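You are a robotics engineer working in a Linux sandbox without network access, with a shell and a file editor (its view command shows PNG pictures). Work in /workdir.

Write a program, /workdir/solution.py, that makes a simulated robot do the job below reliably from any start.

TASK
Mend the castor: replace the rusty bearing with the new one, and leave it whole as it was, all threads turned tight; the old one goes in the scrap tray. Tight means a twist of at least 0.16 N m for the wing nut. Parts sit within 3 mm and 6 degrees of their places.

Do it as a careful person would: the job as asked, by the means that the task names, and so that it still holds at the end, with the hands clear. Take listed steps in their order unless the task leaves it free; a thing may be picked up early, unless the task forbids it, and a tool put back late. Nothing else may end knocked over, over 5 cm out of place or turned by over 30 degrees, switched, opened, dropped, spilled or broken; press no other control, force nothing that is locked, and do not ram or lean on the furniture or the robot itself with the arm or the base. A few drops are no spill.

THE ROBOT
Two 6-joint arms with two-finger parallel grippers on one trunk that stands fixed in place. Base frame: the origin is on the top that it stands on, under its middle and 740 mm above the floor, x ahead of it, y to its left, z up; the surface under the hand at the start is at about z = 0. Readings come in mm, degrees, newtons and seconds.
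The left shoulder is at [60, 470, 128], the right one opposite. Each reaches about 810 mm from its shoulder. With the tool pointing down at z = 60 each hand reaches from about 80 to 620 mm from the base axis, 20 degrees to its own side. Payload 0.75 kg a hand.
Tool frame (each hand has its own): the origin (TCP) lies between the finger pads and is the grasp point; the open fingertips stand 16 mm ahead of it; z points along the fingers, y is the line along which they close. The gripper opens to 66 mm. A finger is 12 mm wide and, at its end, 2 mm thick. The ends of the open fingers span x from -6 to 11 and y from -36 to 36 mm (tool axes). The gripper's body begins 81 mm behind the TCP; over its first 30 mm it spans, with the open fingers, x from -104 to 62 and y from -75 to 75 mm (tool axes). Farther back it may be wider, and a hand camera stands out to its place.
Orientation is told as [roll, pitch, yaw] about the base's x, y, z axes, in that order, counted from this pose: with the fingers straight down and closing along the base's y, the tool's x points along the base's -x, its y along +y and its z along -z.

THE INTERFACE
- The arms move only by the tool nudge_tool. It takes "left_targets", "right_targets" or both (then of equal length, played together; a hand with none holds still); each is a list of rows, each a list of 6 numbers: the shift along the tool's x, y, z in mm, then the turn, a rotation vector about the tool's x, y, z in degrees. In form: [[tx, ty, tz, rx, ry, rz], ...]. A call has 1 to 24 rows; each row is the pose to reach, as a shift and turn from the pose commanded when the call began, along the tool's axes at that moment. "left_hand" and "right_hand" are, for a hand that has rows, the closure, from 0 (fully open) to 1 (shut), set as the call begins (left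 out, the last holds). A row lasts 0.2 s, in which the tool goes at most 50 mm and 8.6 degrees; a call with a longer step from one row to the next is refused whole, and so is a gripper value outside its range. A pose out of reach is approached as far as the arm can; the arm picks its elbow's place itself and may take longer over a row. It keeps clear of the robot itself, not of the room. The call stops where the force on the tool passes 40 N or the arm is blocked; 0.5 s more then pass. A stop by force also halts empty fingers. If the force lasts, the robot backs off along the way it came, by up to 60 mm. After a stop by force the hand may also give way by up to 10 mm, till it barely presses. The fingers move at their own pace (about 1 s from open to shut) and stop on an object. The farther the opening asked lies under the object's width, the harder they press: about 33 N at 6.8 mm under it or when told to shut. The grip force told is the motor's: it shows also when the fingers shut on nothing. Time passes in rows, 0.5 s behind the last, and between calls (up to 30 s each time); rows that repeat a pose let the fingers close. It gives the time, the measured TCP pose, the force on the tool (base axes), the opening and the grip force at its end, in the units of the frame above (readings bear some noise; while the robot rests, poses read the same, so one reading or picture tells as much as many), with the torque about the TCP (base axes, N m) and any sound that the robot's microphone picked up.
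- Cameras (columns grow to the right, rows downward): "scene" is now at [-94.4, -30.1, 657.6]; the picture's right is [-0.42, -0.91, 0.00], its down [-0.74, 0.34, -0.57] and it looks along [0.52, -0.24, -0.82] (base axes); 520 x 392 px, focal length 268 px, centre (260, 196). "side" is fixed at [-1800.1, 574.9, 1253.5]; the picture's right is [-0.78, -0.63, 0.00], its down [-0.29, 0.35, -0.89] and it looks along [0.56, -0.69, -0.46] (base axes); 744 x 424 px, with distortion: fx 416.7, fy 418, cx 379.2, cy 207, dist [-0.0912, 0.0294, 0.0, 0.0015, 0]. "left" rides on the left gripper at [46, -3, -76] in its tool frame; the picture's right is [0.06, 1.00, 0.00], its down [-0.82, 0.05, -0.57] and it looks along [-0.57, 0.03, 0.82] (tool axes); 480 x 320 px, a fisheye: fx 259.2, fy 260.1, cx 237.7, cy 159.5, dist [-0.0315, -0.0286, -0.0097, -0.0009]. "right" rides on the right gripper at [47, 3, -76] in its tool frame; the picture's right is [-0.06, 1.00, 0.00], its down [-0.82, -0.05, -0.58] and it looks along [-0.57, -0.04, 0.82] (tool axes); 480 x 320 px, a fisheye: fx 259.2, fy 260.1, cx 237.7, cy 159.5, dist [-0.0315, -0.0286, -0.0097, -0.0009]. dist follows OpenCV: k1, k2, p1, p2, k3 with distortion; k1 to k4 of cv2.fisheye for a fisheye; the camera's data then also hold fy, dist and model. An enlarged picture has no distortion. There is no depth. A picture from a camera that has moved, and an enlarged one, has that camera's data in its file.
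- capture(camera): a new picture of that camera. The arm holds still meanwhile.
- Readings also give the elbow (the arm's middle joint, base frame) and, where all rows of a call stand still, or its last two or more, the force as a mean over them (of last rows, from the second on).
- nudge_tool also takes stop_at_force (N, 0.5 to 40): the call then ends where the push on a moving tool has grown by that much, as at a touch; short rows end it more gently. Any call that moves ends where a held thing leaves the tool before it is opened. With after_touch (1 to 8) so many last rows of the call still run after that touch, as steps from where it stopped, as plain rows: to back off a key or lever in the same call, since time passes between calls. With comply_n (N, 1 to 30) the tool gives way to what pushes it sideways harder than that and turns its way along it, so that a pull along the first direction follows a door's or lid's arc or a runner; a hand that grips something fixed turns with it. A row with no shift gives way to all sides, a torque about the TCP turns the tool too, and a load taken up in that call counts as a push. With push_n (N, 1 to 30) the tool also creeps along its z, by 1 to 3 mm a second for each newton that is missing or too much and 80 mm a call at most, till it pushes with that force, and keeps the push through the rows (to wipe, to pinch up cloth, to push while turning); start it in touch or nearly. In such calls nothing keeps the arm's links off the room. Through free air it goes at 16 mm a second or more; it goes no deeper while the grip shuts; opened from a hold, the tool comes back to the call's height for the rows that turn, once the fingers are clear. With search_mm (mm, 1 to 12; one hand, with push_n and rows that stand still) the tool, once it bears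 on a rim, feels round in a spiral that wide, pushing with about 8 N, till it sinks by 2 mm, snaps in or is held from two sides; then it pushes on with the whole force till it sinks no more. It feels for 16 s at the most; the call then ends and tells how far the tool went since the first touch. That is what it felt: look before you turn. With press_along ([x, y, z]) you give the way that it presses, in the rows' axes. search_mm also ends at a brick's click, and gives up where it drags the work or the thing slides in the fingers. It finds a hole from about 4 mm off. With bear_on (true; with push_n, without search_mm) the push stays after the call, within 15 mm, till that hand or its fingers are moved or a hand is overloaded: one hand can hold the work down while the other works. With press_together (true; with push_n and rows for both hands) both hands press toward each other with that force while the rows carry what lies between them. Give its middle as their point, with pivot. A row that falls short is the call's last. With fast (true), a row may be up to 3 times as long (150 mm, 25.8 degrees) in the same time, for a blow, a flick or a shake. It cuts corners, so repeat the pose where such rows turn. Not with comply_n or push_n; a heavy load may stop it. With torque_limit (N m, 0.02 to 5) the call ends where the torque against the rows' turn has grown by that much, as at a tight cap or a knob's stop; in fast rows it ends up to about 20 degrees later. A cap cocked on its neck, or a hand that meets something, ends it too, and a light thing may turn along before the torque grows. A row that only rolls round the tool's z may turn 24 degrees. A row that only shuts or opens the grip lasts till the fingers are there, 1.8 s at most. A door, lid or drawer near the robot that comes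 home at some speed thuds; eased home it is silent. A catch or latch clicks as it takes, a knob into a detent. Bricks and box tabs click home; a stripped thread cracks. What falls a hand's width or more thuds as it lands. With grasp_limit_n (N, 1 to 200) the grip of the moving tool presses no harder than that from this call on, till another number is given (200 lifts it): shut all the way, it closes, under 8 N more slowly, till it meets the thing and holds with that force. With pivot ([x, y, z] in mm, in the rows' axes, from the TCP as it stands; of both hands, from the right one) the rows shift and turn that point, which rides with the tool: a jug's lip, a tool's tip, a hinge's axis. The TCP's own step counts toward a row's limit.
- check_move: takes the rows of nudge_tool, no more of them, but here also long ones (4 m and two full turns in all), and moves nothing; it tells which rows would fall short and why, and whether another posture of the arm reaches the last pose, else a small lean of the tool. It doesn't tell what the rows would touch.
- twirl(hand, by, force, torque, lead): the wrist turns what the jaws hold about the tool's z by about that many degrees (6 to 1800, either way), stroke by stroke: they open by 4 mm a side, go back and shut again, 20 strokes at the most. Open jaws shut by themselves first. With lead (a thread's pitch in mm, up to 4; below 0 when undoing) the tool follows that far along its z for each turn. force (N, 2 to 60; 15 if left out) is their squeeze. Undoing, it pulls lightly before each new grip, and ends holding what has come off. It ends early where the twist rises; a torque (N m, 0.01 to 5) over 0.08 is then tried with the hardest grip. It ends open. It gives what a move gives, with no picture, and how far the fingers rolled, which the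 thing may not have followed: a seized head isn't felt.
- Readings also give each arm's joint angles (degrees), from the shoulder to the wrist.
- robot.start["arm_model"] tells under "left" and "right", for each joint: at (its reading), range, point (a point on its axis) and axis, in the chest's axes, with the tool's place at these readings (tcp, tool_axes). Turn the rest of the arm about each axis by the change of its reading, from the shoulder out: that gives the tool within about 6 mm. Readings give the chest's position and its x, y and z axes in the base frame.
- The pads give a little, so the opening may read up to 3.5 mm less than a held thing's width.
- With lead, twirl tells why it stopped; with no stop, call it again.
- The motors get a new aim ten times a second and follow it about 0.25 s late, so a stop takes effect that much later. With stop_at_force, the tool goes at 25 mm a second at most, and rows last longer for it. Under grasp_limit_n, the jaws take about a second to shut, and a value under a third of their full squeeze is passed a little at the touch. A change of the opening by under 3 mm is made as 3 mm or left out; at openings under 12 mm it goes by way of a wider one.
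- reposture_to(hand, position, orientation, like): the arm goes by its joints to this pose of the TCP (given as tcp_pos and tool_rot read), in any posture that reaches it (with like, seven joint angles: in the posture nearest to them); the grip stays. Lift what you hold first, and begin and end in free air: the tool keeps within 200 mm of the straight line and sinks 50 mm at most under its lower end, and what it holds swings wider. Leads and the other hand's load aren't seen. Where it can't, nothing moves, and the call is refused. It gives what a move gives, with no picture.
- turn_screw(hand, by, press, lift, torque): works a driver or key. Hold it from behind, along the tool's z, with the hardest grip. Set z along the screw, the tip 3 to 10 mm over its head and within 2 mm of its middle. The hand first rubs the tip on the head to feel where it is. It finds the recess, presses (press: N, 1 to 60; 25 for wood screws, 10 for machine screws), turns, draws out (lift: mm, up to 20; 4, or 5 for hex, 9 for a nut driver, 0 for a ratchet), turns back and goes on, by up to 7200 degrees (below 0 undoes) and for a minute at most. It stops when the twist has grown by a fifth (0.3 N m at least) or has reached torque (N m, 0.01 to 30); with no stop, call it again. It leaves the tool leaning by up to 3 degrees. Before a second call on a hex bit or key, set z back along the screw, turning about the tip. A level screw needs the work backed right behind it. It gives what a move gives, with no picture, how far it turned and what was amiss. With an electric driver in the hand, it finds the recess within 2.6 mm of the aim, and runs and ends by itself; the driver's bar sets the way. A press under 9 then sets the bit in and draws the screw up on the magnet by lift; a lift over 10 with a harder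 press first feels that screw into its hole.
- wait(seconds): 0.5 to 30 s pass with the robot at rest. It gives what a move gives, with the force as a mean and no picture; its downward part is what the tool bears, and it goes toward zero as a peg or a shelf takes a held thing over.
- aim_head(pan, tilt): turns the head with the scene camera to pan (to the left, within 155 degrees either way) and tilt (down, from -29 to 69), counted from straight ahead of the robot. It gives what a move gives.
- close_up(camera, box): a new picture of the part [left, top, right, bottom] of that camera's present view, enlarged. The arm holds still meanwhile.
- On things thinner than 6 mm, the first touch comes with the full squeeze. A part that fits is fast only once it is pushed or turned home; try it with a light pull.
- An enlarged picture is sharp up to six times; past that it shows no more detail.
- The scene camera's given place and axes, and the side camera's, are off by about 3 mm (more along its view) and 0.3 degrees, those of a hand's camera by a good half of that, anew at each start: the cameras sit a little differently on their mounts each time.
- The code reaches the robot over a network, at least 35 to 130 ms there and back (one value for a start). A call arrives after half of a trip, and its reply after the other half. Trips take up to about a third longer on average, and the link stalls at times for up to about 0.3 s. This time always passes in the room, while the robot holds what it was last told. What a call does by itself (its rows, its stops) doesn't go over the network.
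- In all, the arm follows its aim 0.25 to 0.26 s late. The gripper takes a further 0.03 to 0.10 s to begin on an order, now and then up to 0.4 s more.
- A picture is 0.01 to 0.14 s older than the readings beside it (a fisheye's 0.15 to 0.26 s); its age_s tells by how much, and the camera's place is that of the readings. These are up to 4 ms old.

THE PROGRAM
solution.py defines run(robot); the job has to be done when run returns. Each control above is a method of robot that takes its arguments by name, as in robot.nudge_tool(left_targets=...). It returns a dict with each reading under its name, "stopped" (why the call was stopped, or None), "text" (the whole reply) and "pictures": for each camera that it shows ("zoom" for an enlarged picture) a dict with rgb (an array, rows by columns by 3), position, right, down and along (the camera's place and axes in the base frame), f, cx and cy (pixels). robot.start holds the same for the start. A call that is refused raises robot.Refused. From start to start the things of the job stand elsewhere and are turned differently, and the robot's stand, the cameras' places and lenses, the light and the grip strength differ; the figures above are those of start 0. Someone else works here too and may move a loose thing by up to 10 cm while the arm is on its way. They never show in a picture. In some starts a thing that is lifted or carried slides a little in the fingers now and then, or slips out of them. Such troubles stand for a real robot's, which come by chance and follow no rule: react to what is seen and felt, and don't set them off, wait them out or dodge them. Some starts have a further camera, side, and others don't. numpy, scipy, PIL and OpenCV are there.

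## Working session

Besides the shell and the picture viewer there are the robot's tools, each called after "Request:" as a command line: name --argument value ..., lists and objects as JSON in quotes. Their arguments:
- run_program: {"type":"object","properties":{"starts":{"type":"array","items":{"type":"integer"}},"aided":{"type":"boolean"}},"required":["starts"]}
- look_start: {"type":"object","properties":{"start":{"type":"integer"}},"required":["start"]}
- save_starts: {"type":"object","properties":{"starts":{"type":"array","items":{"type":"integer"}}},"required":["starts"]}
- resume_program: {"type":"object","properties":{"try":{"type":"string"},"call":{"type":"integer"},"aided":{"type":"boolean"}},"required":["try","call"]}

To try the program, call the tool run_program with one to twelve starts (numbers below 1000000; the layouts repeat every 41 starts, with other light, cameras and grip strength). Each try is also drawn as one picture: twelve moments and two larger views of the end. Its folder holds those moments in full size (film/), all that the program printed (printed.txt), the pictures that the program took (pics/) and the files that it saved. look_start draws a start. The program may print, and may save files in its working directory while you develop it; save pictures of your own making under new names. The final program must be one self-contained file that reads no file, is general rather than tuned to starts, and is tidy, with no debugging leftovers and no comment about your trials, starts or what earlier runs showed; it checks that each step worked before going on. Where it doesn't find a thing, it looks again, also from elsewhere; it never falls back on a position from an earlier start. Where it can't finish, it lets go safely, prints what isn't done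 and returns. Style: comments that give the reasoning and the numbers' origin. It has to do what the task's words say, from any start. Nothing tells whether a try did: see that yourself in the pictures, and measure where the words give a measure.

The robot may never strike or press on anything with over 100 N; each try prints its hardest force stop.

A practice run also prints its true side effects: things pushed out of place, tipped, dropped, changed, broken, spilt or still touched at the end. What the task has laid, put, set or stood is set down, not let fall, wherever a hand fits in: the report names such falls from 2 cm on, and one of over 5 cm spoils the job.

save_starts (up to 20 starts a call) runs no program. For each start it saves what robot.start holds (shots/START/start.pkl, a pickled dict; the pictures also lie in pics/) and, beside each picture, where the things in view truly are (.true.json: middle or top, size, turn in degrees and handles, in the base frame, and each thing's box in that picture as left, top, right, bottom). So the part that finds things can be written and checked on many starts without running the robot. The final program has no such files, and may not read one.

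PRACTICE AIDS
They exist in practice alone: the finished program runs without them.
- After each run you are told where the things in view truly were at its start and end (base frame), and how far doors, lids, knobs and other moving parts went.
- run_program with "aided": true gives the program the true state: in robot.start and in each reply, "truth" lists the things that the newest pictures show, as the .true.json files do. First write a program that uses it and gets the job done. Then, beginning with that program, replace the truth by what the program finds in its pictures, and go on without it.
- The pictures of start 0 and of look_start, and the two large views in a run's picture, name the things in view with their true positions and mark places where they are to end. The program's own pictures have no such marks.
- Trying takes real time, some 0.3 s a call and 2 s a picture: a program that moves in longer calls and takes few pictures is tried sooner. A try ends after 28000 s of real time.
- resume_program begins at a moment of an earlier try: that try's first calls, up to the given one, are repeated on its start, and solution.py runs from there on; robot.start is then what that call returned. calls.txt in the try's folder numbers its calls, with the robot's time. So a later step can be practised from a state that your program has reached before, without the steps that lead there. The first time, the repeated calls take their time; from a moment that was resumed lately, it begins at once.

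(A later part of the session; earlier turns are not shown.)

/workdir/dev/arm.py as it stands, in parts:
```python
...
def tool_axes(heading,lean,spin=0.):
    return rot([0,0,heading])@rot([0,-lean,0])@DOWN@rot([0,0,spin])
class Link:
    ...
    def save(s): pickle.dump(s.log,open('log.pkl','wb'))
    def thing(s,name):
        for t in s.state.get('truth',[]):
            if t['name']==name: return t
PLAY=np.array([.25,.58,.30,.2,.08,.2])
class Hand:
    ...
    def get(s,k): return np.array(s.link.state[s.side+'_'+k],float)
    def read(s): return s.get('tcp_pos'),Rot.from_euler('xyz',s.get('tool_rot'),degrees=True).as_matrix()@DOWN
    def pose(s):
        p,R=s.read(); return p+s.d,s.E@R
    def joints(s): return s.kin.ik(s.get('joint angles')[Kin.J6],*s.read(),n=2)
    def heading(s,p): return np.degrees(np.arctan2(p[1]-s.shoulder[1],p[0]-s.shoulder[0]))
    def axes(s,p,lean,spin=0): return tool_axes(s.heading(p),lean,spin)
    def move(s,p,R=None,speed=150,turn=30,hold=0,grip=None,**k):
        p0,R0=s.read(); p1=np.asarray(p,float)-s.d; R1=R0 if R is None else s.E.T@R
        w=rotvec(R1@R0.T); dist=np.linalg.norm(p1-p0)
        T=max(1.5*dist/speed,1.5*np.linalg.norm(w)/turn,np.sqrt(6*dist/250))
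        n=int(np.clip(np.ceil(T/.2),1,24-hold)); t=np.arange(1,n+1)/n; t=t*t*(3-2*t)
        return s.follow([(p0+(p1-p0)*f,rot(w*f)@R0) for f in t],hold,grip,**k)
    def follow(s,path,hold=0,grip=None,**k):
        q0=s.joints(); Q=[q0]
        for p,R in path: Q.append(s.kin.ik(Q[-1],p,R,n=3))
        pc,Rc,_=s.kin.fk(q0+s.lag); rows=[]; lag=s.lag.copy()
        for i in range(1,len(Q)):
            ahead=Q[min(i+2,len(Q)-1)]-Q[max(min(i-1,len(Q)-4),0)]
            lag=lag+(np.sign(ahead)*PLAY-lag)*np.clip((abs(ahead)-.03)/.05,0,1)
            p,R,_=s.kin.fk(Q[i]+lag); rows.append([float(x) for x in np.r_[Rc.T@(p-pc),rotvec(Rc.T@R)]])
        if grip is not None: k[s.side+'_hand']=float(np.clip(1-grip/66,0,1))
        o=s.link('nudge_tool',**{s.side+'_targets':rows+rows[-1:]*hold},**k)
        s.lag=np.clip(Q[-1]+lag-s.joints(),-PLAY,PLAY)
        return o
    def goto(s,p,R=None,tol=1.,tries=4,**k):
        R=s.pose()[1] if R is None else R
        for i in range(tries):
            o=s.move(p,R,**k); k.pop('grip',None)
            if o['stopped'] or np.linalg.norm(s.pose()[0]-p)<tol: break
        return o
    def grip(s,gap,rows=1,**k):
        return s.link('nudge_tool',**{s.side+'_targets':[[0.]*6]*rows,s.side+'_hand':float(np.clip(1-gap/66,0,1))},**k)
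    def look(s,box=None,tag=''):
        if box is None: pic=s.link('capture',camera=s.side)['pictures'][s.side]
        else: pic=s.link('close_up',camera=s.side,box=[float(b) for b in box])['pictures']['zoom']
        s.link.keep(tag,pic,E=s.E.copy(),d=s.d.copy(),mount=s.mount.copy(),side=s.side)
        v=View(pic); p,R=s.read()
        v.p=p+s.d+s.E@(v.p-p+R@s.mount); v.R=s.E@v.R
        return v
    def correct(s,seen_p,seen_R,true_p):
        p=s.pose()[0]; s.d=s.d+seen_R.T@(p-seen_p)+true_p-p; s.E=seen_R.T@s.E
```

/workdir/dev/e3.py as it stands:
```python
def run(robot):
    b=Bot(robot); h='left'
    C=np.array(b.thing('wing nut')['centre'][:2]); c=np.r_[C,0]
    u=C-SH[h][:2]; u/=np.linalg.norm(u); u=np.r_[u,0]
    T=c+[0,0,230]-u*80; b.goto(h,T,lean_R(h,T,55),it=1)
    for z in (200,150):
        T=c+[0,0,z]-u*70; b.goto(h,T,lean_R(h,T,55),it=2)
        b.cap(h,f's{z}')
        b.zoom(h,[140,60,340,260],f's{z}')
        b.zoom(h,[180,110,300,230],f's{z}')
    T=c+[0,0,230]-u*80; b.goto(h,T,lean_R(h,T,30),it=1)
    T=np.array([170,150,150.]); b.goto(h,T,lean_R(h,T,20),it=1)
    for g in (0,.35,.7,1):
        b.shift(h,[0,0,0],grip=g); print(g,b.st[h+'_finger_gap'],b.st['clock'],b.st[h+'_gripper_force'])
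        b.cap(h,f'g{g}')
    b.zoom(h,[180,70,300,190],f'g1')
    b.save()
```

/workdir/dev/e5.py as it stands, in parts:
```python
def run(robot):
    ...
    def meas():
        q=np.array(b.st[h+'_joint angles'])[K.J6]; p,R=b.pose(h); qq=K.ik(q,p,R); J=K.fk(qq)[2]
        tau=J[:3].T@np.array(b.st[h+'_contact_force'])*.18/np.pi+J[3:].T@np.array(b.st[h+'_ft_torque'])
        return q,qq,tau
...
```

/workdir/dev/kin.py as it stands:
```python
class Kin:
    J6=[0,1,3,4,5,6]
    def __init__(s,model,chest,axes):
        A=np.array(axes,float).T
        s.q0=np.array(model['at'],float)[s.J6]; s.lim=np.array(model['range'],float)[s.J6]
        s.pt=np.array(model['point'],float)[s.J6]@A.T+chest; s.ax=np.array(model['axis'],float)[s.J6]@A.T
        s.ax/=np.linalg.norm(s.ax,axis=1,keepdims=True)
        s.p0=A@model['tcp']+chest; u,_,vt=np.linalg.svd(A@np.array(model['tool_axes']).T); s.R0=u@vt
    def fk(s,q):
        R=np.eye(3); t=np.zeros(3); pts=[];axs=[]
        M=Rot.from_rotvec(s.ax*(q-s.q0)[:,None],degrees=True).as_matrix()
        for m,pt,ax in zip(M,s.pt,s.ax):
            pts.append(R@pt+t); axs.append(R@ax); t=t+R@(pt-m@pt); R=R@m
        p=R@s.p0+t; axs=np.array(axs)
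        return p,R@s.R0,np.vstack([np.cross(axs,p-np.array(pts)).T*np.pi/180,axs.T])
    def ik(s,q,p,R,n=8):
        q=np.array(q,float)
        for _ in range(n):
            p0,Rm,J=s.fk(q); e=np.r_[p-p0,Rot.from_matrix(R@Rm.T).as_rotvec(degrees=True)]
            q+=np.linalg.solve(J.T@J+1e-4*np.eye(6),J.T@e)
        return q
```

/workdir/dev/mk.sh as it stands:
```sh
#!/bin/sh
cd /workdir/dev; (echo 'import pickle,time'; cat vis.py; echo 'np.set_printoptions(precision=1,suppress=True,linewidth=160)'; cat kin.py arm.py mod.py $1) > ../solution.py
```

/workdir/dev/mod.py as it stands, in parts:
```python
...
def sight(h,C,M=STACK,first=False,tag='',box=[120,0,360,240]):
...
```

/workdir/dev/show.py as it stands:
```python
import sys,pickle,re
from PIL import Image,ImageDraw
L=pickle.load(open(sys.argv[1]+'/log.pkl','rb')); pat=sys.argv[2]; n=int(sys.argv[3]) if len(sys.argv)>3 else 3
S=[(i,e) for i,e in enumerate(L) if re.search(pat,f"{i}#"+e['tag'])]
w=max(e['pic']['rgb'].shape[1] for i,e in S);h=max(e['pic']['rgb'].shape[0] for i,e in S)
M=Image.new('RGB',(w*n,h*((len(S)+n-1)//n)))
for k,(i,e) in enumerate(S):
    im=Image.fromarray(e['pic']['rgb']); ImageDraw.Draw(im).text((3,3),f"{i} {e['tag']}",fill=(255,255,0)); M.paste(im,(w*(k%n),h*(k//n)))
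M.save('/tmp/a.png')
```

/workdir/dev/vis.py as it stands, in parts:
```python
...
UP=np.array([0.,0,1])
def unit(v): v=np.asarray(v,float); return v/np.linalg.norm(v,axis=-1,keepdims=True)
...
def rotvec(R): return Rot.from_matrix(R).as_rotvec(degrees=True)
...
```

Request:
run_program --starts '[1]' --aided true

```text
start 1: the program ran to its end; ended at 63 s after 61 calls; force stops 0; side effects: none; picture: runs/010_start1/film.png
truly, at the start (base frame, mm): new bearing middle [126.0, -77.0, 5.0], turned 18.0 degrees; top race middle [350.0, 70.0, 141.0], turned -90.0 degrees; dust cover middle [350.0, 70.0, 151.0], turned -90.0 degrees; steel sleeve middle [350.0, 70.0, 172.0], turned -90.0 degrees; red bumper middle [350.0, 70.0, 168.0], turned -90.0 degrees; thick washer middle [350.0, 70.0, 190.0], turned -90.0 degrees; wing nut middle [350.0, 70.0, 206.0], turned -90.0 degrees; rusty bearing middle [350.0, 70.0, 133.0], turned -90.0 degrees; castor scrap top [330.0, -230.0, 4.0], turned -90.0 degrees; letter o tile middle [320.0, 515.0, 29.0], turned -90.0 degrees; rupee tile middle [235.0, 515.0, 29.0], turned -90.0 degrees; figure nine tile middle [320.0, 585.0, 29.0], turned -90.0 degrees; letter y tile middle [235.0, 585.0, 29.0], turned -90.0 degrees; figure one tile middle [405.0, 585.0, 29.0], turned -90.0 degrees; tile stand middle [320.0, 585.0, 8.0], turned -90.0 degrees; letter i tile middle [320.0, 655.0, 29.0], turned -90.0 degrees
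truly, at the end (base frame, mm): new bearing middle [126.0, -77.0, 5.0], turned 18.0 degrees; top race middle [350.0, 70.0, 141.0], turned -90.0 degrees; dust cover middle [350.0, 70.0, 151.0], turned -90.0 degrees; steel sleeve middle [350.0, 70.0, 172.0], turned -90.0 degrees; red bumper middle [350.0, 70.0, 168.0], turned -90.0 degrees; thick washer middle [350.0, 70.0, 190.0], turned -90.0 degrees; wing nut middle [350.0, 70.0, 206.0], turned -90.0 degrees; rusty bearing middle [350.0, 70.0, 133.0], turned -90.0 degrees; castor scrap top [330.0, -230.0, 4.0], turned -90.0 degrees; green pump head middle [277.0, -660.0, 14.0], turned -90.0 degrees; scrap tray middle [330.0, -230.0, 14.0], turned -90.0 degrees; pump spring middle [410.0, -705.0, 34.0], turned -90.0 degrees; screw collar middle [290.0, -745.0, 14.0], turned -90.0 degrees; leaflet middle [551.0, -216.0, 133.0], turned -82.0 degrees; draining block middle [410.0, -735.0, 20.0], turned -90.0 degrees; pump plunger middle [410.0, -760.0, 41.0], turned -90.0 degrees
  sight  q 0.78 x [-0.  -0.   0.   0.1 -0. ] d [-7.1 -5.8 -2.2] E [-3.4 -0.5 -0. ] tcp [-36.5  32.  209.4] t 6.4
[ 0.3 -1.9 -7.6] [ 1.   0.1 -5.5] [ 0.1  1.1 -0.7]
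[0.3 1.  2.1] [1.7 0.2 1.5] [1.  0.  0.6]
[-0.1 -1.6  0. ] [ 0.2 -0.9  0.3] [-0.3  0.1  0.3]
[-0.2  2.6  0.3] [-0.8  1.2  0.6] [ 0.6 -0.9  0.7]
[ 0.1 -2.6  0.8] [-0.2 -0.2 -0.1] [-0.1  0.  -0. ]
rms after 1,2,3 moves [3.  1.8 1.5] max [7.8 5.6 2.7]
  sight  q 0.73 x [-0.5 -0.8 -0.3  0.2  0. ] d [-6.6 -4.8 -2.1] E [-3.5 -0.6 -0. ] tcp [ -5.6  58.  214.6] t 57.4
  sight  q 0.71 x [0.  0.1 0.1 0.1 0. ] d [-6.7 -4.9 -2.3] E [-3.6 -0.6 -0. ] tcp [ -5.7  57.9 214.4] t 57.4
  sight  q 0.71 x [-0. -0.  0.  0. -0.] d [-6.6 -4.9 -2.3] E [-3.6 -0.6 -0. ] tcp [ -5.6  57.9 214.4] t 57.4
  sight  q 0.72 x [ 0.1  0.   0.  -0.   0. ] d [-6.7 -4.9 -2.3] E [-3.6 -0.6 -0. ] tcp [ -5.7  57.9 214.4] t 57.4
  sight  q 0.78 x [ 1.7  1.2  1.3 -0.3 -0.2] d [-8.3 -6.3 -3.3] E [-3.4 -0.4  0. ] tcp [-54.5  23.1 213.1] t 61.2
  sight  q 0.78 x [ 0.1  0.2  0.  -0.1 -0. ] d [-8.3 -6.5 -3.3] E [-3.3 -0.3  0. ] tcp [-54.5  22.9 213.1] t 61.2
  sight  q 0.78 x [-0.   0.1  0.   0.  -0. ] d [-8.3 -6.5 -3.3] E [-3.3 -0.3  0. ] tcp [-54.5  22.9 213.1] t 61.2
  sight  q 0.78 x [-0. -0.  0. -0.  0.] d [-8.3 -6.5 -3.3] E [-3.3 -0.3  0. ] tcp [-54.5  22.9 213.1] t 61.2
```

```bash
cd /workdir/dev; cat > e7.py <<'E'
def run(robot):
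    b=Link(robot); C=np.r_[b.thing('wing nut')['centre'][:2],0]
    h=Hand(b,'left' if C[1]>0 else 'right'); K=h.kin
    R=h.axes(C,15); h.goto(C+[0,0,270],R,tries=1)
    np.set_printoptions(precision=2,floatmode='fixed',sign=' ')
    qc=h.joints(); q00=qc.copy()
    for j,seq,n in ((4,[.15]*5+[-.15]*6,1),(2,[.15]*6+[-.15]*7,1),(2,[.3]*4+[-.3]*4,4),(1,[.3]*5+[-.3]*7,1)):
      for k in seq:
        p0,Ra,_=K.fk(qc); qc=qc+k*np.eye(6)[j]; p1,Rb,_=K.fk(qc); q=h.joints()
        row=np.r_[Ra.T@(p1-p0),rotvec(Ra.T@Rb)]
        b('nudge_tool',**{h.side+'_targets':[list(row*(f+1)/n) for f in range(n)]})
        q1=h.joints(); F=h.get('contact_force'); b('wait',seconds=.5)
        print(j,'%5.2f'%k,(q1-q)[[1,2,4]],(h.joints()-q1)[[1,2,4]],(qc-h.joints())[[1,2,4]],h.get('joint angles')[[1,3,5]],F[2])
E
./mk.sh e7.py
```

```text
(no output)
```

Request:
run_program --starts '[1]'

```text
start 1: the program crashed; ended at 0 s after 0 calls; force stops 0; side effects: none; picture: runs/011_start1/film.png
truly, at the start (base frame, mm): new bearing middle [126.0, -77.0, 5.0], turned 18.0 degrees; top race middle [350.0, 70.0, 141.0], turned -90.0 degrees; dust cover middle [350.0, 70.0, 151.0], turned -90.0 degrees; steel sleeve middle [350.0, 70.0, 172.0], turned -90.0 degrees; red bumper middle [350.0, 70.0, 168.0], turned -90.0 degrees; thick washer middle [350.0, 70.0, 190.0], turned -90.0 degrees; wing nut middle [350.0, 70.0, 206.0], turned -90.0 degrees; rusty bearing middle [350.0, 70.0, 133.0], turned -90.0 degrees; castor scrap top [330.0, -230.0, 4.0], turned -90.0 degrees; letter o tile middle [320.0, 515.0, 29.0], turned -90.0 degrees; rupee tile middle [235.0, 515.0, 29.0], turned -90.0 degrees; figure nine tile middle [320.0, 585.0, 29.0], turned -90.0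 degrees; letter y tile middle [235.0, 585.0, 29.0], turned -90.0 degrees; figure one tile middle [405.0, 585.0, 29.0], turned -90.0 degrees; tile stand middle [320.0, 585.0, 8.0], turned -90.0 degrees; letter i tile middle [320.0, 655.0, 29.0], turned -90.0 degrees
truly, at the end (base frame, mm): new bearing middle [126.0, -77.0, 5.0], turned 18.0 degrees; top race middle [350.0, 70.0, 141.0], turned -90.0 degrees; dust cover middle [350.0, 70.0, 151.0], turned -90.0 degrees; steel sleeve middle [350.0, 70.0, 172.0], turned -90.0 degrees; red bumper middle [350.0, 70.0, 168.0], turned -90.0 degrees; thick washer middle [350.0, 70.0, 190.0], turned -90.0 degrees; wing nut middle [350.0, 70.0, 206.0], turned -90.0 degrees; rusty bearing middle [350.0, 70.0, 133.0], turned -90.0 degrees; castor scrap top [330.0, -230.0, 4.0], turned -90.0 degrees; letter o tile middle [320.0, 515.0, 29.0], turned -90.0 degrees; rupee tile middle [235.0, 515.0, 29.0], turned -90.0 degrees; figure nine tile middle [320.0, 585.0, 29.0], turned -90.0 degrees; letter y tile middle [235.0, 585.0, 29.0], turned -90.0 degrees; figure one tile middle [405.0, 585.0, 29.0], turned -90.0 degrees; tile stand middle [320.0, 585.0, 8.0], turned -90.0 degrees; letter i tile middle [320.0, 655.0, 29.0], turned -90.0 degrees
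Traceback (most recent call last):
  File "solution.py", line 250, in run
    b=Link(robot); C=np.r_[b.thing('wing nut')['centre'][:2],0]
                           ~~~~~~~~~~~~~~~~~~~^^^^^^^^^^
TypeError: 'NoneType' object is not subscriptable
```

Request:
run_program --starts '[1]' --aided true

```text
start 1: the program ran to its end; ended at 94 s after 89 calls; force stops 0; side effects: none; picture: runs/012_start1/film.png
truly, at the start (base frame, mm): new bearing middle [126.0, -77.0, 5.0], turned 18.0 degrees; top race middle [350.0, 70.0, 141.0], turned -90.0 degrees; dust cover middle [350.0, 70.0, 151.0], turned -90.0 degrees; steel sleeve middle [350.0, 70.0, 172.0], turned -90.0 degrees; red bumper middle [350.0, 70.0, 168.0], turned -90.0 degrees; thick washer middle [350.0, 70.0, 190.0], turned -90.0 degrees; wing nut middle [350.0, 70.0, 206.0], turned -90.0 degrees; rusty bearing middle [350.0, 70.0, 133.0], turned -90.0 degrees; castor scrap top [330.0, -230.0, 4.0], turned -90.0 degrees; letter o tile middle [320.0, 515.0, 29.0], turned -90.0 degrees; rupee tile middle [235.0, 515.0, 29.0], turned -90.0 degrees; figure nine tile middle [320.0, 585.0, 29.0], turned -90.0 degrees; letter y tile middle [235.0, 585.0, 29.0], turned -90.0 degrees; figure one tile middle [405.0, 585.0, 29.0], turned -90.0 degrees; tile stand middle [320.0, 585.0, 8.0], turned -90.0 degrees; letter i tile middle [320.0, 655.0, 29.0], turned -90.0 degrees
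truly, at the end (base frame, mm): new bearing middle [126.0, -77.0, 5.0], turned 18.0 degrees; top race middle [350.0, 70.0, 141.0], turned -90.0 degrees; dust cover middle [350.0, 70.0, 151.0], turned -90.0 degrees; steel sleeve middle [350.0, 70.0, 172.0], turned -90.0 degrees; red bumper middle [350.0, 70.0, 168.0], turned -90.0 degrees; thick washer middle [350.0, 70.0, 190.0], turned -90.0 degrees; wing nut middle [350.0, 70.0, 206.0], turned -90.0 degrees; rusty bearing middle [350.0, 70.0, 133.0], turned -90.0 degrees; castor scrap top [330.0, -230.0, 4.0], turned -90.0 degrees; green pump head middle [277.0, -660.0, 14.0], turned -90.0 degrees; leaflet middle [551.0, -216.0, 133.0], turned -82.0 degrees; scrap tray middle [330.0, -230.0, 14.0], turned -90.0 degrees; pump spring middle [410.0, -705.0, 34.0], turned -90.0 degrees; screw collar middle [290.0, -745.0, 14.0], turned -90.0 degrees; draining block middle [410.0, -735.0, 20.0], turned -90.0 degrees; pump plunger middle [410.0, -760.0, 41.0], turned -90.0 degrees
8.60] 3.6
2 -0.15 [ 0.01 -0.02  0.10] [-0.02  0.03 -0.01] [-0.28  0.51  0.02] [ 19.50  58.50  88.80] -1.8
2 -0.15 [ 0.03 -0.08  0.25] [ 0.02 -0.05  0.03] [-0.33  0.49 -0.26] [ 19.50  58.50  89.00] -6.4
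2 -0.15 [-0.02  0.04 -0.22] [ 0.00 -0.00  0.00] [-0.31  0.30 -0.03] [ 19.50  58.50  88.80] -1.7
2 -0.15 [ 0.03 -0.05  0.02] [-0.08  0.12 -0.14] [-0.26  0.08  0.09] [ 19.50  58.40  88.80] -4.4
2 -0.15 [ 0.06 -0.30 -0.26] [ 0.06 -0.08  0.03] [-0.37  0.31  0.32] [ 19.50  58.30  88.30] 3.4
2 -0.15 [-0.05  0.09 -0.04] [-0.01 -0.01  0.01] [-0.32  0.08  0.35] [ 19.50  58.20  88.40] -1.3
2  0.30 [-0.01  0.15 -0.04] [ 0.00 -0.02  0.12] [-0.32  0.25  0.27] [ 19.50  58.30  88.60] -2.6
2  0.30 [ 0.04  0.16 -0.19] [ 0.07 -0.07  0.10] [-0.43  0.46  0.37] [ 19.50  58.60  88.30] 6.4
2  0.30 [-0.13  0.42  0.50] [ 0.03 -0.05  0.02] [-0.33  0.39 -0.16] [ 19.50  58.80  88.90] -3.1
2  0.30 [ 0.06  0.07 -0.33] [-0.04  0.11 -0.06] [-0.35  0.52  0.24] [ 19.50  59.10  88.50] 4.4
2 -0.30 [ 0.10 -0.17  0.36] [-0.08  0.12 -0.14] [-0.37  0.26  0.02] [ 19.50  59.00  88.70] -5.5
2 -0.30 [ 0.03 -0.22 -0.21] [ 0.00  0.00  0.00] [-0.41  0.18  0.23] [ 19.50  58.80  88.50] -0.7
2 -0.30 [-0.06 -0.22  0.28] [ 0.02 -0.07  0.05] [-0.37  0.17 -0.10] [ 19.60  58.40  88.90] -7.0
2 -0.30 [ 0.02 -0.13 -0.09] [-0.06  0.07 -0.11] [-0.33 -0.06  0.09] [ 19.60  58.30  88.70] -6.2
1  0.30 [ 0.13 -0.24 -0.20] [-0.00  0.00 -0.00] [-0.16  0.17  0.29] [ 19.60  58.30  88.30] -0.3
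1  0.30 [ 0.02 -0.01 -0.01] [ 0.08  0.02  0.00] [ 0.04  0.17  0.30] [ 19.70  58.20  88.40] 0.5
1  0.30 [ 0.38  0.04  0.18] [ 0.02 -0.03  0.01] [-0.06  0.16  0.11] [ 20.10  58.20  88.70] -5.9
1  0.30 [ 0.14  0.05 -0.19] [ 0.00  0.01 -0.11] [ 0.09  0.09  0.42] [ 20.30  58.20  88.30] -1.6
1  0.30 [ 0.50 -0.12  0.32] [ 0.02 -0.05  0.03] [-0.13  0.26  0.07] [ 20.80  58.10  88.70] -6.6
1 -0.30 [ 0.08 -0.31  0.24] [-0.04  0.06 -0.12] [-0.46  0.51 -0.05] [ 20.80  57.90  88.80] -1.8
1 -0.30 [ 0.02 -0.03  0.11] [-0.01 -0.02 -0.37] [-0.77  0.57  0.21] [ 20.80  57.90  88.50] -1.6
1 -0.30 [ 0.01  0.00  0.39] [ 0.00 -0.06  0.06] [-1.08  0.62 -0.24] [ 20.80  57.80  88.90] -4.8
1 -0.30 [-0.10  0.17 -0.27] [-0.02 -0.01  0.03] [-1.26  0.46  0.00] [ 20.70  57.90  88.80] 3.4
1 -0.30 [-0.03  0.01  0.12] [-0.01 -0.05  0.06] [-1.52  0.50 -0.17] [ 20.70  57.80  88.90] -3.0
1 -0.30 [-0.58 -0.00 -0.42] [-0.15  0.15 -0.10] [-1.09  0.35  0.35] [ 20.00  58.00  88.40] 6.3
1 -0.30 [ 0.08 -0.15  0.37] [ 0.01 -0.06  0.04] [-1.48  0.56 -0.07] [ 20.00  57.90  88.70] -0.4
```

```bash
cd /workdir; head -20 $(ls -d runs/* | tail -1)/printed.txt
```

```text
4  0.15 [ 0.06 -0.11  0.05] [ 0.02 -0.06  0.03] [-0.08  0.17  0.07] [ 19.20  58.40  88.90] -6.4
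4  0.15 [-0.06  0.10 -0.24] [ 0.00  0.02 -0.02] [-0.03  0.05  0.48] [ 19.20  58.40  88.80] 0.9
4  0.15 [ 0.04 -0.12  0.28] [ 0.01 -0.01  0.00] [-0.08  0.18  0.35] [ 19.30  58.30  89.00] -4.4
4  0.15 [-0.01  0.03 -0.02] [ 0.09 -0.16  0.17] [-0.16  0.31  0.36] [ 19.30  58.30  89.00] 1.1
4  0.15 [-0.00  0.02  0.19] [-0.02  0.05 -0.03] [-0.14  0.24  0.35] [ 19.30  58.40  89.20] -1.5
4 -0.15 [ 0.00 -0.00  0.00] [-0.04  0.08 -0.04] [-0.10  0.16  0.24] [ 19.30  58.30  89.20] -4.8
4 -0.15 [ 0.02 -0.03  0.01] [ 0.00  0.00  0.00] [-0.12  0.19  0.08] [ 19.30  58.30  89.30] -3.2
4 -0.15 [ 0.01  0.01 -0.52] [-0.01  0.03 -0.02] [-0.12  0.15  0.47] [ 19.30  58.30  88.70] 3.9
4 -0.15 [ 0.01 -0.00 -0.01] [-0.02  0.05 -0.03] [-0.12  0.11  0.36] [ 19.30  58.40  88.70] 2.3
4 -0.15 [ 0.03 -0.07  0.13] [ 0.08 -0.16  0.18] [-0.23  0.33 -0.10] [ 19.30  58.30  88.90] -4.6
4 -0.15 [-0.09  0.15 -0.16] [ 0.03 -0.06  0.03] [-0.17  0.24 -0.12] [ 19.40  58.20  88.90] -6.1
2  0.15 [ 0.03 -0.06  0.03] [ 0.02 -0.03  0.01] [-0.21  0.48 -0.16] [ 19.40  58.20  88.90] -4.0
2  0.15 [ 0.02 -0.02 -0.20] [-0.01  0.06 -0.04] [-0.22  0.59  0.08] [ 19.40  58.20  88.70] 4.0
2  0.15 [-0.04  0.30 -0.35] [ 0.08 -0.10  0.12] [-0.25  0.54  0.32] [ 19.40  58.40  88.40] 5.5
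2  0.15 [ 0.04 -0.06  0.42] [-0.03  0.05 -0.02] [-0.25  0.69 -0.08] [ 19.40  58.40  88.80] -1.3
2  0.15 [-0.03  0.10 -0.17] [ 0.06 -0.07  0.11] [-0.29  0.82 -0.02] [ 19.40  58.50  88.70] 5.1
2  0.15 [-0.06  0.13 -0.17] [ 0.08 -0.10  0.12] [-0.30  0.93  0.03] [ 19.40  58.50  88.60] 4.7
2 -0.15 [-0.01  0.06 -0.04] [-0.01  0.06 -0.04] [-0.28  0.67  0.12] [ 19.40  58.60  88.60] 3.6
2 -0.15 [ 0.01 -0.02  0.10] [-0.02  0.03 -0.01] [-0.28  0.51  0.02] [ 19.50  58.50  88.80] -1.8
2 -0.15 [ 0.03 -0.08  0.25] [ 0.02 -0.05  0.03] [-0.33  0.49 -0.26] [ 19.50  58.50  89.00] -6.4
```

```bash
cd /workdir/dev; python3 - <<'E'
s=open('arm.py').read()
a=s.index("    def joints(s)"); b=s.index("    def heading")
s=s[:a]+'''    def joints(s):
        q=s.get('joint angles')[Kin.J6]; p,R=s.read(); pf,Rf,J=s.kin.fk(q)
        W=np.r_[[1/.15]*3,[1/.06]*3]; A=J*W[:,None]
        return q+np.clip(np.linalg.solve(A.T@A+np.eye(6)/.04**2,A.T@(W*np.r_[p-pf,rotvec(R@Rf.T)])),-.1,.1)
'''+s[b:]
a=s.index("    def follow("); b=s.index("    def grip(")
s=s[:a]+'''    def follow(s,path,hold=0,grip=None,**k):
        Q=[s.joints()]; p0,R0=s.read(); pf,Rf,_=s.kin.fk(Q[0])
        for p,R in path: Q.append(s.kin.ik(Q[-1],p-p0+pf,R@R0.T@Rf,n=3))
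        return s.drive(Q,hold,grip,**k)
    def drive(s,Q,hold=0,grip=None,**k):
        pc,Rc,_=s.kin.fk(Q[0]+s.lag); rows=[]; lag=s.lag.copy()
        for i in range(1,len(Q)):
            ahead=Q[min(i+2,len(Q)-1)]-Q[max(min(i-1,len(Q)-4),0)]
            lag=lag+(np.sign(ahead)*PLAY-lag)*np.clip((abs(ahead)-.03)/.05,0,1)
            p,R,_=s.kin.fk(Q[i]+lag); rows.append([float(x) for x in np.r_[Rc.T@(p-pc),rotvec(Rc.T@R)]])
        if grip is not None: k[s.side+'_hand']=float(np.clip(1-grip/66,0,1))
        o=s.link('nudge_tool',**{s.side+'_targets':rows+rows[-1:]*hold},**k)
        s.lag=np.clip(Q[-1]+lag-s.joints(),-PLAY,PLAY)
        return o
    def trim(s,p,R,hold=0,**k):
        q=s.joints(); J=s.kin.fk(q)[2]; p0,R0=s.pose(); e=np.r_[p-p0,rotvec(R@R0.T)]
        W=np.r_[1/.3,1/.3,1/.5,1/.8,1/.8,1/.8]; best=None
        for frozen in ([0,1],[1],[0],[]):
            free=[j for j in range(6) if j not in frozen]; A=J[:,free]*W[:,None]
            dq=np.zeros(6); dq[free]=np.linalg.solve(A.T@A+np.eye(len(free)),A.T@(W*e))
            cost=((W*(J@dq-e))**2).sum()+(0 if 1 in frozen else 5)+(0 if 0 in frozen else 1.)
            if best is None or cost<best[0]: best=cost,dq
        return s.drive([q+best[1]*f for f in (0,.3,.7,1)],hold,**k)
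    def goto(s,p,R=None,tol=1.,tries=4,**k):
        R=s.pose()[1] if R is None else R
        for i in range(tries):
            p0,R0=s.pose()
            if np.linalg.norm(p0-p)<12 and np.linalg.norm(rotvec(R@R0.T))<3: o=s.trim(p,R,**{a:b for a,b in k.items() if a not in('speed','turn')})
            else: o=s.move(p,R,**k)
            k.pop('grip',None)
            if o['stopped'] or np.linalg.norm(s.pose()[0]-p)<tol: break
        return o
'''+s[b:]
open('arm.py','w').write(s)
E
cat > e8.py <<'E'
def run(robot):
    b=Link(robot); C=np.r_[b.thing('wing nut')['centre'][:2],0]
    h=Hand(b,'left' if C[1]>0 else 'right'); u=unit((C-h.shoulder)*[1,1,0]); t=np.cross(UP,u)
    R=h.axes(C,15); h.goto(C+[0,0,260]-60*u,R,tries=1); T=C+[0,0,215]-50*u; h.goto(T,R,tries=1,hold=3)
    sight(h,C,first=True); rng=np.random.default_rng(0); out=[]
    for i in range(10):
        P=T+rng.normal(size=3)*(6 if i%2 else 2); e=[]
        for k in range(3):
            h.goto(P,R,tries=1); e.append(np.array([u,t,UP])@(h.pose()[0]-P))
        out.append(np.linalg.norm(e,axis=1))
    print('rms after 1,2,3 moves',np.sqrt((np.array(out)**2).mean(0)),'max',np.max(out,0))
    h.goto(C+[0,0,255]-40*u,R,tries=1)
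    hd=-90 if h.side=='left' else 90
    R=tool_axes(hd,0); h.goto(C+[0,0,245],R,tries=2,hold=2); sight(h,C,tag='above')
    h.goto(C+[0,0,245],R); h.goto(C+[0,0,213],R,speed=40); sight(h,C,tag='at'); h.goto(C+[0,0,213],R)
    def rep(tag,o=None):
        F,Tq,g,gf=h.get('contact_force'),h.get('ft_torque'),h.get('finger_gap'),h.get('gripper_force')
        h.look([120,20,360,260],tag); n=b.thing('wing nut')
        print(tag,o and o['stopped'],'tcp',h.pose()[0]-C,'F',F,'T',list(map(float,Tq)),'gap',g,gf,'j7',h.get('joint angles')[6],'nut',n['centre'],n['yaw'],n['tilt'],n['foot_top_z'])
    rep('before')
    rep('grip',h.grip(0,grasp_limit_n=20))
    def roll(a,dz=0,**k):
        n=int(np.ceil(abs(a)/15)); return b('nudge_tool',**{h.side+'_targets':[[0,0,-dz*(i+1)/n,0,0,a*(i+1)/n] for i in range(n)]},**k)
    for a in (-5,-5,-10,-25,-45,-90): rep('roll%d'%a,roll(a))
    for k in range(2):
        h.grip(66); roll(180); rep('back'); h.grip(0); rep('roll',roll(-180))
    b.save()
E
./mk.sh e8.py
```

```text
(no output)
```

Request:
run_program --starts '[1]' --aided true

```text
start 1: the program ran to its end; ended at 91 s after 71 calls; force stops 0; side effects: castor nut is still touched; picture: runs/013_start1/film.png
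truly, at the start (base frame, mm): new bearing middle [126.0, -77.0, 5.0], turned 18.0 degrees; top race middle [350.0, 70.0, 141.0], turned -90.0 degrees; dust cover middle [350.0, 70.0, 151.0], turned -90.0 degrees; steel sleeve middle [350.0, 70.0, 172.0], turned -90.0 degrees; red bumper middle [350.0, 70.0, 168.0], turned -90.0 degrees; thick washer middle [350.0, 70.0, 190.0], turned -90.0 degrees; wing nut middle [350.0, 70.0, 206.0], turned -90.0 degrees; rusty bearing middle [350.0, 70.0, 133.0], turned -90.0 degrees; castor scrap top [330.0, -230.0, 4.0], turned -90.0 degrees; letter o tile middle [320.0, 515.0, 29.0], turned -90.0 degrees; rupee tile middle [235.0, 515.0, 29.0], turned -90.0 degrees; figure nine tile middle [320.0, 585.0, 29.0], turned -90.0 degrees; letter y tile middle [235.0, 585.0, 29.0], turned -90.0 degrees; figure one tile middle [405.0, 585.0, 29.0], turned -90.0 degrees; tile stand middle [320.0, 585.0, 8.0], turned -90.0 degrees; letter i tile middle [320.0, 655.0, 29.0], turned -90.0 degrees
truly, at the end (base frame, mm): new bearing middle [126.0, -77.0, 5.0], turned 18.0 degrees; top race middle [350.0, 70.0, 141.0], turned -90.0 degrees; dust cover middle [350.0, 70.0, 151.0], turned -90.0 degrees; steel sleeve middle [350.0, 70.0, 172.0], turned -90.0 degrees; red bumper middle [350.0, 70.0, 168.0], turned -90.0 degrees; thick washer middle [350.0, 70.0, 190.0], turned -90.0 degrees; wing nut middle [350.0, 70.0, 208.0], turned 61.0 degrees; rusty bearing middle [350.0, 70.0, 133.0], turned -90.0 degrees; castor scrap top [330.0, -230.0, 4.0], turned -90.0 degrees; green pump head middle [277.0, -660.0, 14.0], turned -90.0 degrees; scrap tray middle [330.0, -230.0, 14.0], turned -90.0 degrees; leaflet middle [551.0, -216.0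, 133.0], turned -82.0 degrees; pump spring middle [410.0, -705.0, 34.0], turned -90.0 degrees; screw collar middle [290.0, -745.0, 14.0], turned -90.0 degrees; draining block middle [410.0, -735.0, 20.0], turned -90.0 degrees; pump plunger middle [410.0, -760.0, 41.0], turned -90.0 degrees
  sight  q 0.80 x [-0.  -0.   0.   0.1 -0. ] d [-7.1 -5.7 -2.2] E [-3.5 -0.5 -0. ] tcp [-35.3  32.6 210.4] t 6.4
rms after 1,2,3 moves [2.9 1.  1.1] max [7.9 1.3 1.6]
  sight above q 0.83 x [ 0.3 -2.5  2.9 -0.4 -0.5] d [-6.7 -3.7 -5.1] E [-3.  0. -0.] tcp [  0.9   0.8 243.1] t 50.1
  sight at q 0.82 x [-0.2  1.3 -0.7  0.  -0.1] d [-6.4 -5.  -4.4] E [-3.1  0.1 -0. ] tcp [  0.9  -1.8 215.2] t 57.7
before None tcp [ -0.2  -0.6 213.4] F [ 12.1 -15.3   5.8] T [-0.02, 0.02, -0.1] gap 66.0 0.1 j7 -36.4 nut [350.0, 70.0, 206.0] -90.0 0 [194.0, 218.0]
grip None tcp [ -0.1   1.2 213.1] F [ 11.  -13.6   4.7] T [0.23, -0.08, -0.08] gap 22.0 18.3 j7 -36.4 nut [350.0, 70.0, 206.0] -90.0 0 [194.0, 218.0]
roll-5 None tcp [ -0.1   1.6 213.3] F [-3.3  5.4 -3.4] T [-0.13, -0.13, -0.22] gap 22.0 18.3 j7 -31.8 nut [350.0, 70.0, 206.0] -90.0 0 [194.0, 218.0]
roll-5 None tcp [ -0.2   1.1 213.2] F [ 8.6 -9.9  1.1] T [0.13, 0.03, -0.14] gap 22.0 18.0 j7 -26.6 nut [350.0, 70.0, 206.0] -90.0 0 [194.0, 218.0]
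roll-10 None tcp [ -0.9   2.2 213.2] F [ 10.7 -13.7   7.5] T [0.24, 0.17, -0.12] gap 20.5 19.0 j7 -16.6 nut [350.0, 70.0, 206.0] -90.0 0 [194.0, 218.0]
roll-25 None tcp [ -1.1   1.8 213.2] F [ 11.1 -13.    7.4] T [0.12, 0.25, -0.4] gap 21.4 19.1 j7 8.0 nut [350.0, 70.0, 206.0] -83.0 0 [194.0, 218.0]
roll-45 None tcp [ -1.8   0.6 213.7] F [-3.9  4.7 -2.7] T [0.08, 0.07, -0.14] gap 21.4 18.6 j7 53.2 nut [350.0, 70.0, 206.0] -37.0 0 [194.0, 218.0]
roll-90 None tcp [ -0.3  -1.7 213.9] F [-3.3  6.  -6.1] T [-0.27, -0.17, -0.15] gap 21.1 18.4 j7 143.3 nut [350.0, 70.0, 206.0] 54.0 0 [194.0, 218.0]
back None tcp [ -1.8   0.6 214.3] F [ 0.7 -1.4 -1.1] T [-0.07, -0.1, 0.09] gap 65.7 0.1 j7 -35.7 nut [350.0, 70.0, 206.0] 54.0 0 [194.0, 218.0]
roll None tcp [ -0.2  -1.  215.3] F [-3.7  6.9 -5.5] T [-0.13, 0.01, -0.18] gap 21.1 18.7 j7 143.3 nut [350.0, 70.0, 207.0] -123.0 0 [195.0, 219.0]
back None tcp [ -1.6   0.7 215.4] F [ 6.9 -7.3  2.8] T [0.09, 0.14, 0.1] gap 65.4 0.1 j7 -35.3 nut [350.0, 70.0, 207.0] -123.0 0 [195.0, 219.0]
roll None tcp [ -0.5  -0.5 216.4] F [1.2 0.4 0.5] T [-0.08, 0.07, -0.15] gap 20.8 18.6 j7 143.1 nut [350.0, 70.0, 208.0] 61.0 0 [196.0, 220.0]
```

```bash
cd /workdir; tail -3 runs/013_start1/calls.txt; python3 dev/show.py runs/013_start1 '^(2|4|8|12)#' 4; cd dev; cat > e9.py <<'E'
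def run(robot):
    print(robot.start.keys())
    st=pickle.load(open('/workdir/shots/1/start.pkl','rb')); L=pickle.load(open('/workdir/runs/013_start1/log.pkl','rb'))[-1]
    b=Link(robot); b.state={**st,**L['st'],**b.state}; C=np.r_[350,70,0.]
    h=Hand(b,'left'); h.E,h.d=L['E'],L['d']
    def rep(tag,o=None):
        F,Tq,g,gf=h.get('contact_force'),h.get('ft_torque'),h.get('finger_gap'),h.get('gripper_force')
        h.look([120,20,360,260],tag); n=b.thing('wing nut')
        print(tag,o and o['stopped'],'t',b.state['clock'],'tcp',h.pose()[0]-C,'F',F,'Tz',Tq[2].round(2),'gap',g,gf,'j7',h.get('joint angles')[6],'nut',n['centre'],n['yaw'],n['tilt'],n['foot_top_z'])
        return n
    def roll(a,dz=0,**k):
        n=int(np.ceil(abs(a)/22.5)); return b('nudge_tool',**{h.side+'_targets':[[0,0,-dz*(i+1)/n,0,0,a*(i+1)/n] for i in range(n)]},**k)
    for k in range(26):
        h.grip(66); roll(180); h.grip(0); n=rep('roll%d'%k,roll(-180,.75))
        if n['tilt']>8 or abs(n['centre'][0]-350)>3: break
    b.save()
E
./mk.sh e9.py
```

```text
69 87.6 s nudge_tool
70 90.6 s nudge_tool
71 90.7 s close_up
```

View /tmp/a.png

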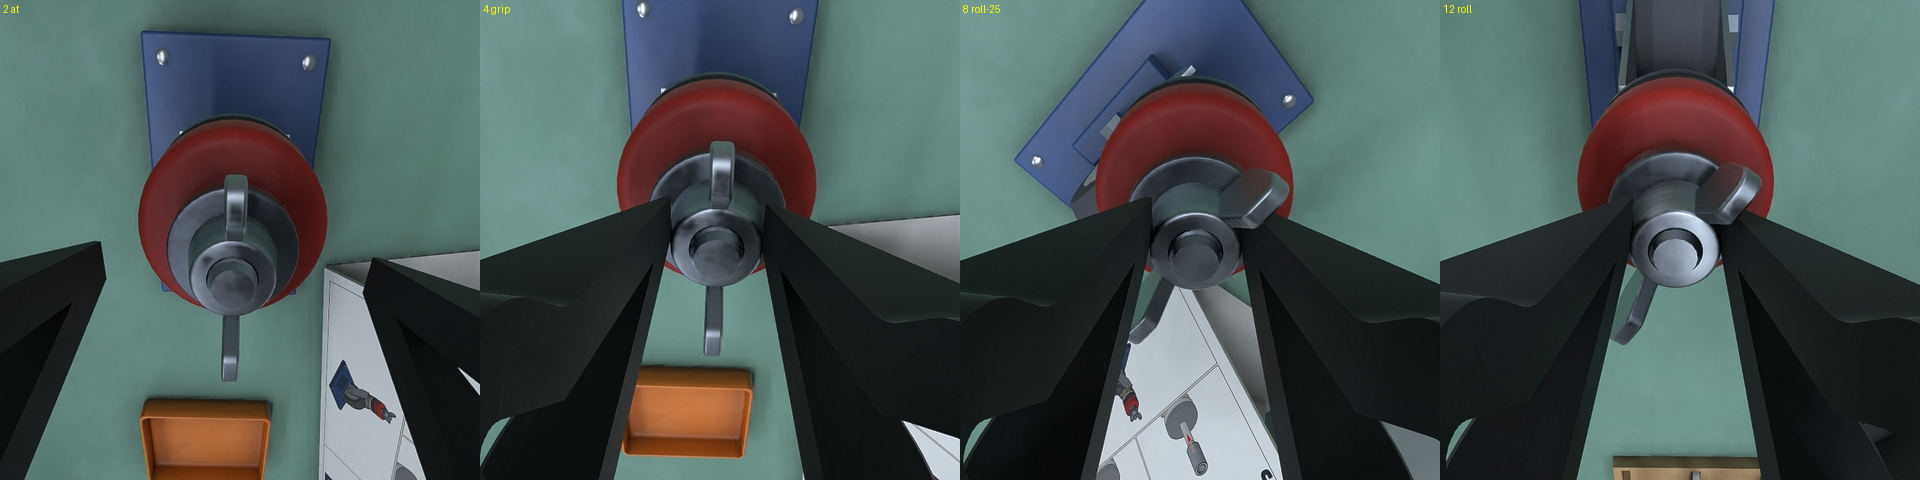

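Request:
resume_program --try "013_start1" --call 70 --aided true

```text
start 1: the program ran to its end; ended at 322 s after 130 calls; force stops 0; side effects: none; picture: runs/014_start1/film.png
truly, at the start (base frame, mm): new bearing middle [126.0, -77.0, 5.0], turned 18.0 degrees; top race middle [350.0, 70.0, 141.0], turned -90.0 degrees; dust cover middle [350.0, 70.0, 151.0], turned -90.0 degrees; steel sleeve middle [350.0, 70.0, 172.0], turned -90.0 degrees; red bumper middle [350.0, 70.0, 168.0], turned -90.0 degrees; thick washer middle [350.0, 70.0, 190.0], turned -90.0 degrees; wing nut middle [350.0, 70.0, 206.0], turned -90.0 degrees; rusty bearing middle [350.0, 70.0, 133.0], turned -90.0 degrees; castor scrap top [330.0, -230.0, 4.0], turned -90.0 degrees; letter o tile middle [320.0, 515.0, 29.0], turned -90.0 degrees; rupee tile middle [235.0, 515.0, 29.0], turned -90.0 degrees; figure nine tile middle [320.0, 585.0, 29.0], turned -90.0 degrees; letter y tile middle [235.0, 585.0, 29.0], turned -90.0 degrees; figure one tile middle [405.0, 585.0, 29.0], turned -90.0 degrees; tile stand middle [320.0, 585.0, 8.0], turned -90.0 degrees; letter i tile middle [320.0, 655.0, 29.0], turned -90.0 degrees
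truly, at the end (base frame, mm): new bearing middle [126.0, -77.0, 5.0], turned 18.0 degrees; top race middle [350.0, 70.0, 141.0], turned -90.0 degrees; dust cover middle [350.0, 70.0, 151.0], turned -90.0 degrees; steel sleeve middle [350.0, 70.0, 172.0], turned -90.0 degrees; red bumper middle [350.0, 70.0, 168.0], turned -90.0 degrees; thick washer middle [350.0, 70.0, 190.0], turned -90.0 degrees; wing nut middle [350.0, 70.0, 216.0], turned 134.0 degrees; rusty bearing middle [350.0, 70.0, 133.0], turned -90.0 degrees; castor scrap top [330.0, -230.0, 4.0], turned -90.0 degrees; green pump head middle [277.0, -660.0, 14.0], turned -90.0 degrees; leaflet middle [551.0, -216.0, 133.0], turned -82.0 degrees; scrap tray middle [330.0, -230.0, 14.0], turned -90.0 degrees; pump spring middle [410.0, -705.0, 34.0], turned -90.0 degrees; screw collar middle [290.0, -745.0, 14.0], turned -90.0 degrees; draining block middle [410.0, -735.0, 20.0], turned -90.0 degrees; pump plunger middle [410.0, -760.0, 41.0], turned -90.0 degrees
18.4 j7 143.0 nut [349.0, 70.0, 218.0] 66.0 1 [206.0, 231.0]
roll10 None t 184.8 tcp [ -0.4  -1.  228.2] F [-5.3  7.1 -0.9] Tz -0.13 gap 20.5 18.2 j7 142.9 nut [350.0, 70.0, 218.0] -111.0 1 [206.0, 230.0]
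roll11 None t 193.5 tcp [ -0.7   0.7 229.3] F [-5.   8.6 -6.1] Tz -0.07 gap 20.5 18.1 j7 143.1 nut [349.0, 71.0, 218.0] 67.0 1 [206.0, 231.0]
roll12 None t 202.3 tcp [ -0.5  -0.2 229.4] F [ 4.9 -4.3  1.1] Tz -0.1 gap 20.5 18.1 j7 142.9 nut [350.0, 70.0, 217.0] -113.0 1 [205.0, 230.0]
roll13 None t 211.1 tcp [ -0.6  -0.  230.3] F [ 1.7 -0.8  0.4] Tz -0.11 gap 20.5 18.1 j7 143.0 nut [350.0, 71.0, 217.0] 67.0 3 [204.0, 230.0]
roll14 stopped in row 8 (left hand): the held thing left the tool; the commanded pose is now the measured one t 219.8 tcp [  5.7   3.3 232.6] F [-3.3  6.  -3.1] Tz 0.1 gap 0.0 0.1 j7 118.5 nut [350.0, 70.0, 216.0] -106.0 0 [204.0, 228.0]
roll15 stopped in row 4 (left hand): the held thing left the tool; the commanded pose is now the measured one t 229.3 tcp [  3.8   1.7 231.8] F [-6.8  8.9 -6.3] Tz 0.08 gap 0.0 25.8 j7 6.5 nut [350.0, 70.0, 216.0] -121.0 0 [204.0, 228.0]
roll16 None t 239.4 tcp [  4.    4.2 231.8] F [ 0.5 -0.2  0.1] Tz -0.12 gap 0.0 17.6 j7 5.7 nut [350.0, 70.0, 216.0] 134.0 0 [204.0, 228.0]
roll17 None t 248.5 tcp [  3.7   4.3 234.9] F [-5.8  8.1 -4. ] Tz -0.1 gap 0.0 0.0 j7 5.8 nut [350.0, 70.0, 216.0] 134.0 0 [204.0, 228.0]
roll18 None t 257.8 tcp [  3.6   4.4 234.7] F [-2.8  4.3 -1.8] Tz -0.08 gap 0.0 7.3 j7 5.5 nut [350.0, 70.0, 216.0] 134.0 0 [204.0, 228.0]
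roll19 None t 267.0 tcp [  3.6   4.  235.8] F [-6.8  8.6 -4.9] Tz -0.08 gap 0.0 4.0 j7 5.8 nut [350.0, 70.0, 216.0] 134.0 0 [204.0, 228.0]
roll20 None t 276.3 tcp [  3.5   3.9 237. ] F [-0.3  1.4 -0.1] Tz -0.09 gap 0.0 7.8 j7 5.4 nut [350.0, 70.0, 216.0] 134.0 0 [204.0, 228.0]
roll21 None t 285.4 tcp [  4.1   3.9 237.1] F [-3.   4.6 -2. ] Tz -0.12 gap 0.0 7.5 j7 5.6 nut [350.0, 70.0, 216.0] 134.0 0 [204.0, 228.0]
roll22 None t 294.7 tcp [  3.8   4.1 238.5] F [-10.1  13.8  -8.5] Tz -0.12 gap 0.6 0.0 j7 6.0 nut [350.0, 70.0, 216.0] 134.0 0 [204.0, 228.0]
roll23 None t 303.9 tcp [  3.7   3.4 237.1] F [-1.8  2.  -1.7] Tz -0.06 gap 0.0 7.7 j7 5.5 nut [350.0, 70.0, 216.0] 134.0 0 [204.0, 228.0]
roll24 None t 312.9 tcp [  4.4   3.3 239.6] F [-3.   3.3 -1.7] Tz -0.1 gap 0.0 0.1 j7 5.4 nut [350.0, 70.0, 216.0] 134.0 0 [204.0, 228.0]
roll25 None t 321.9 tcp [  3.2   3.9 240. ] F [-6.9  9.1 -7.1] Tz -0.07 gap 0.0 0.7 j7 5.6 nut [350.0, 70.0, 216.0] 134.0 0 [204.0, 228.0]
```

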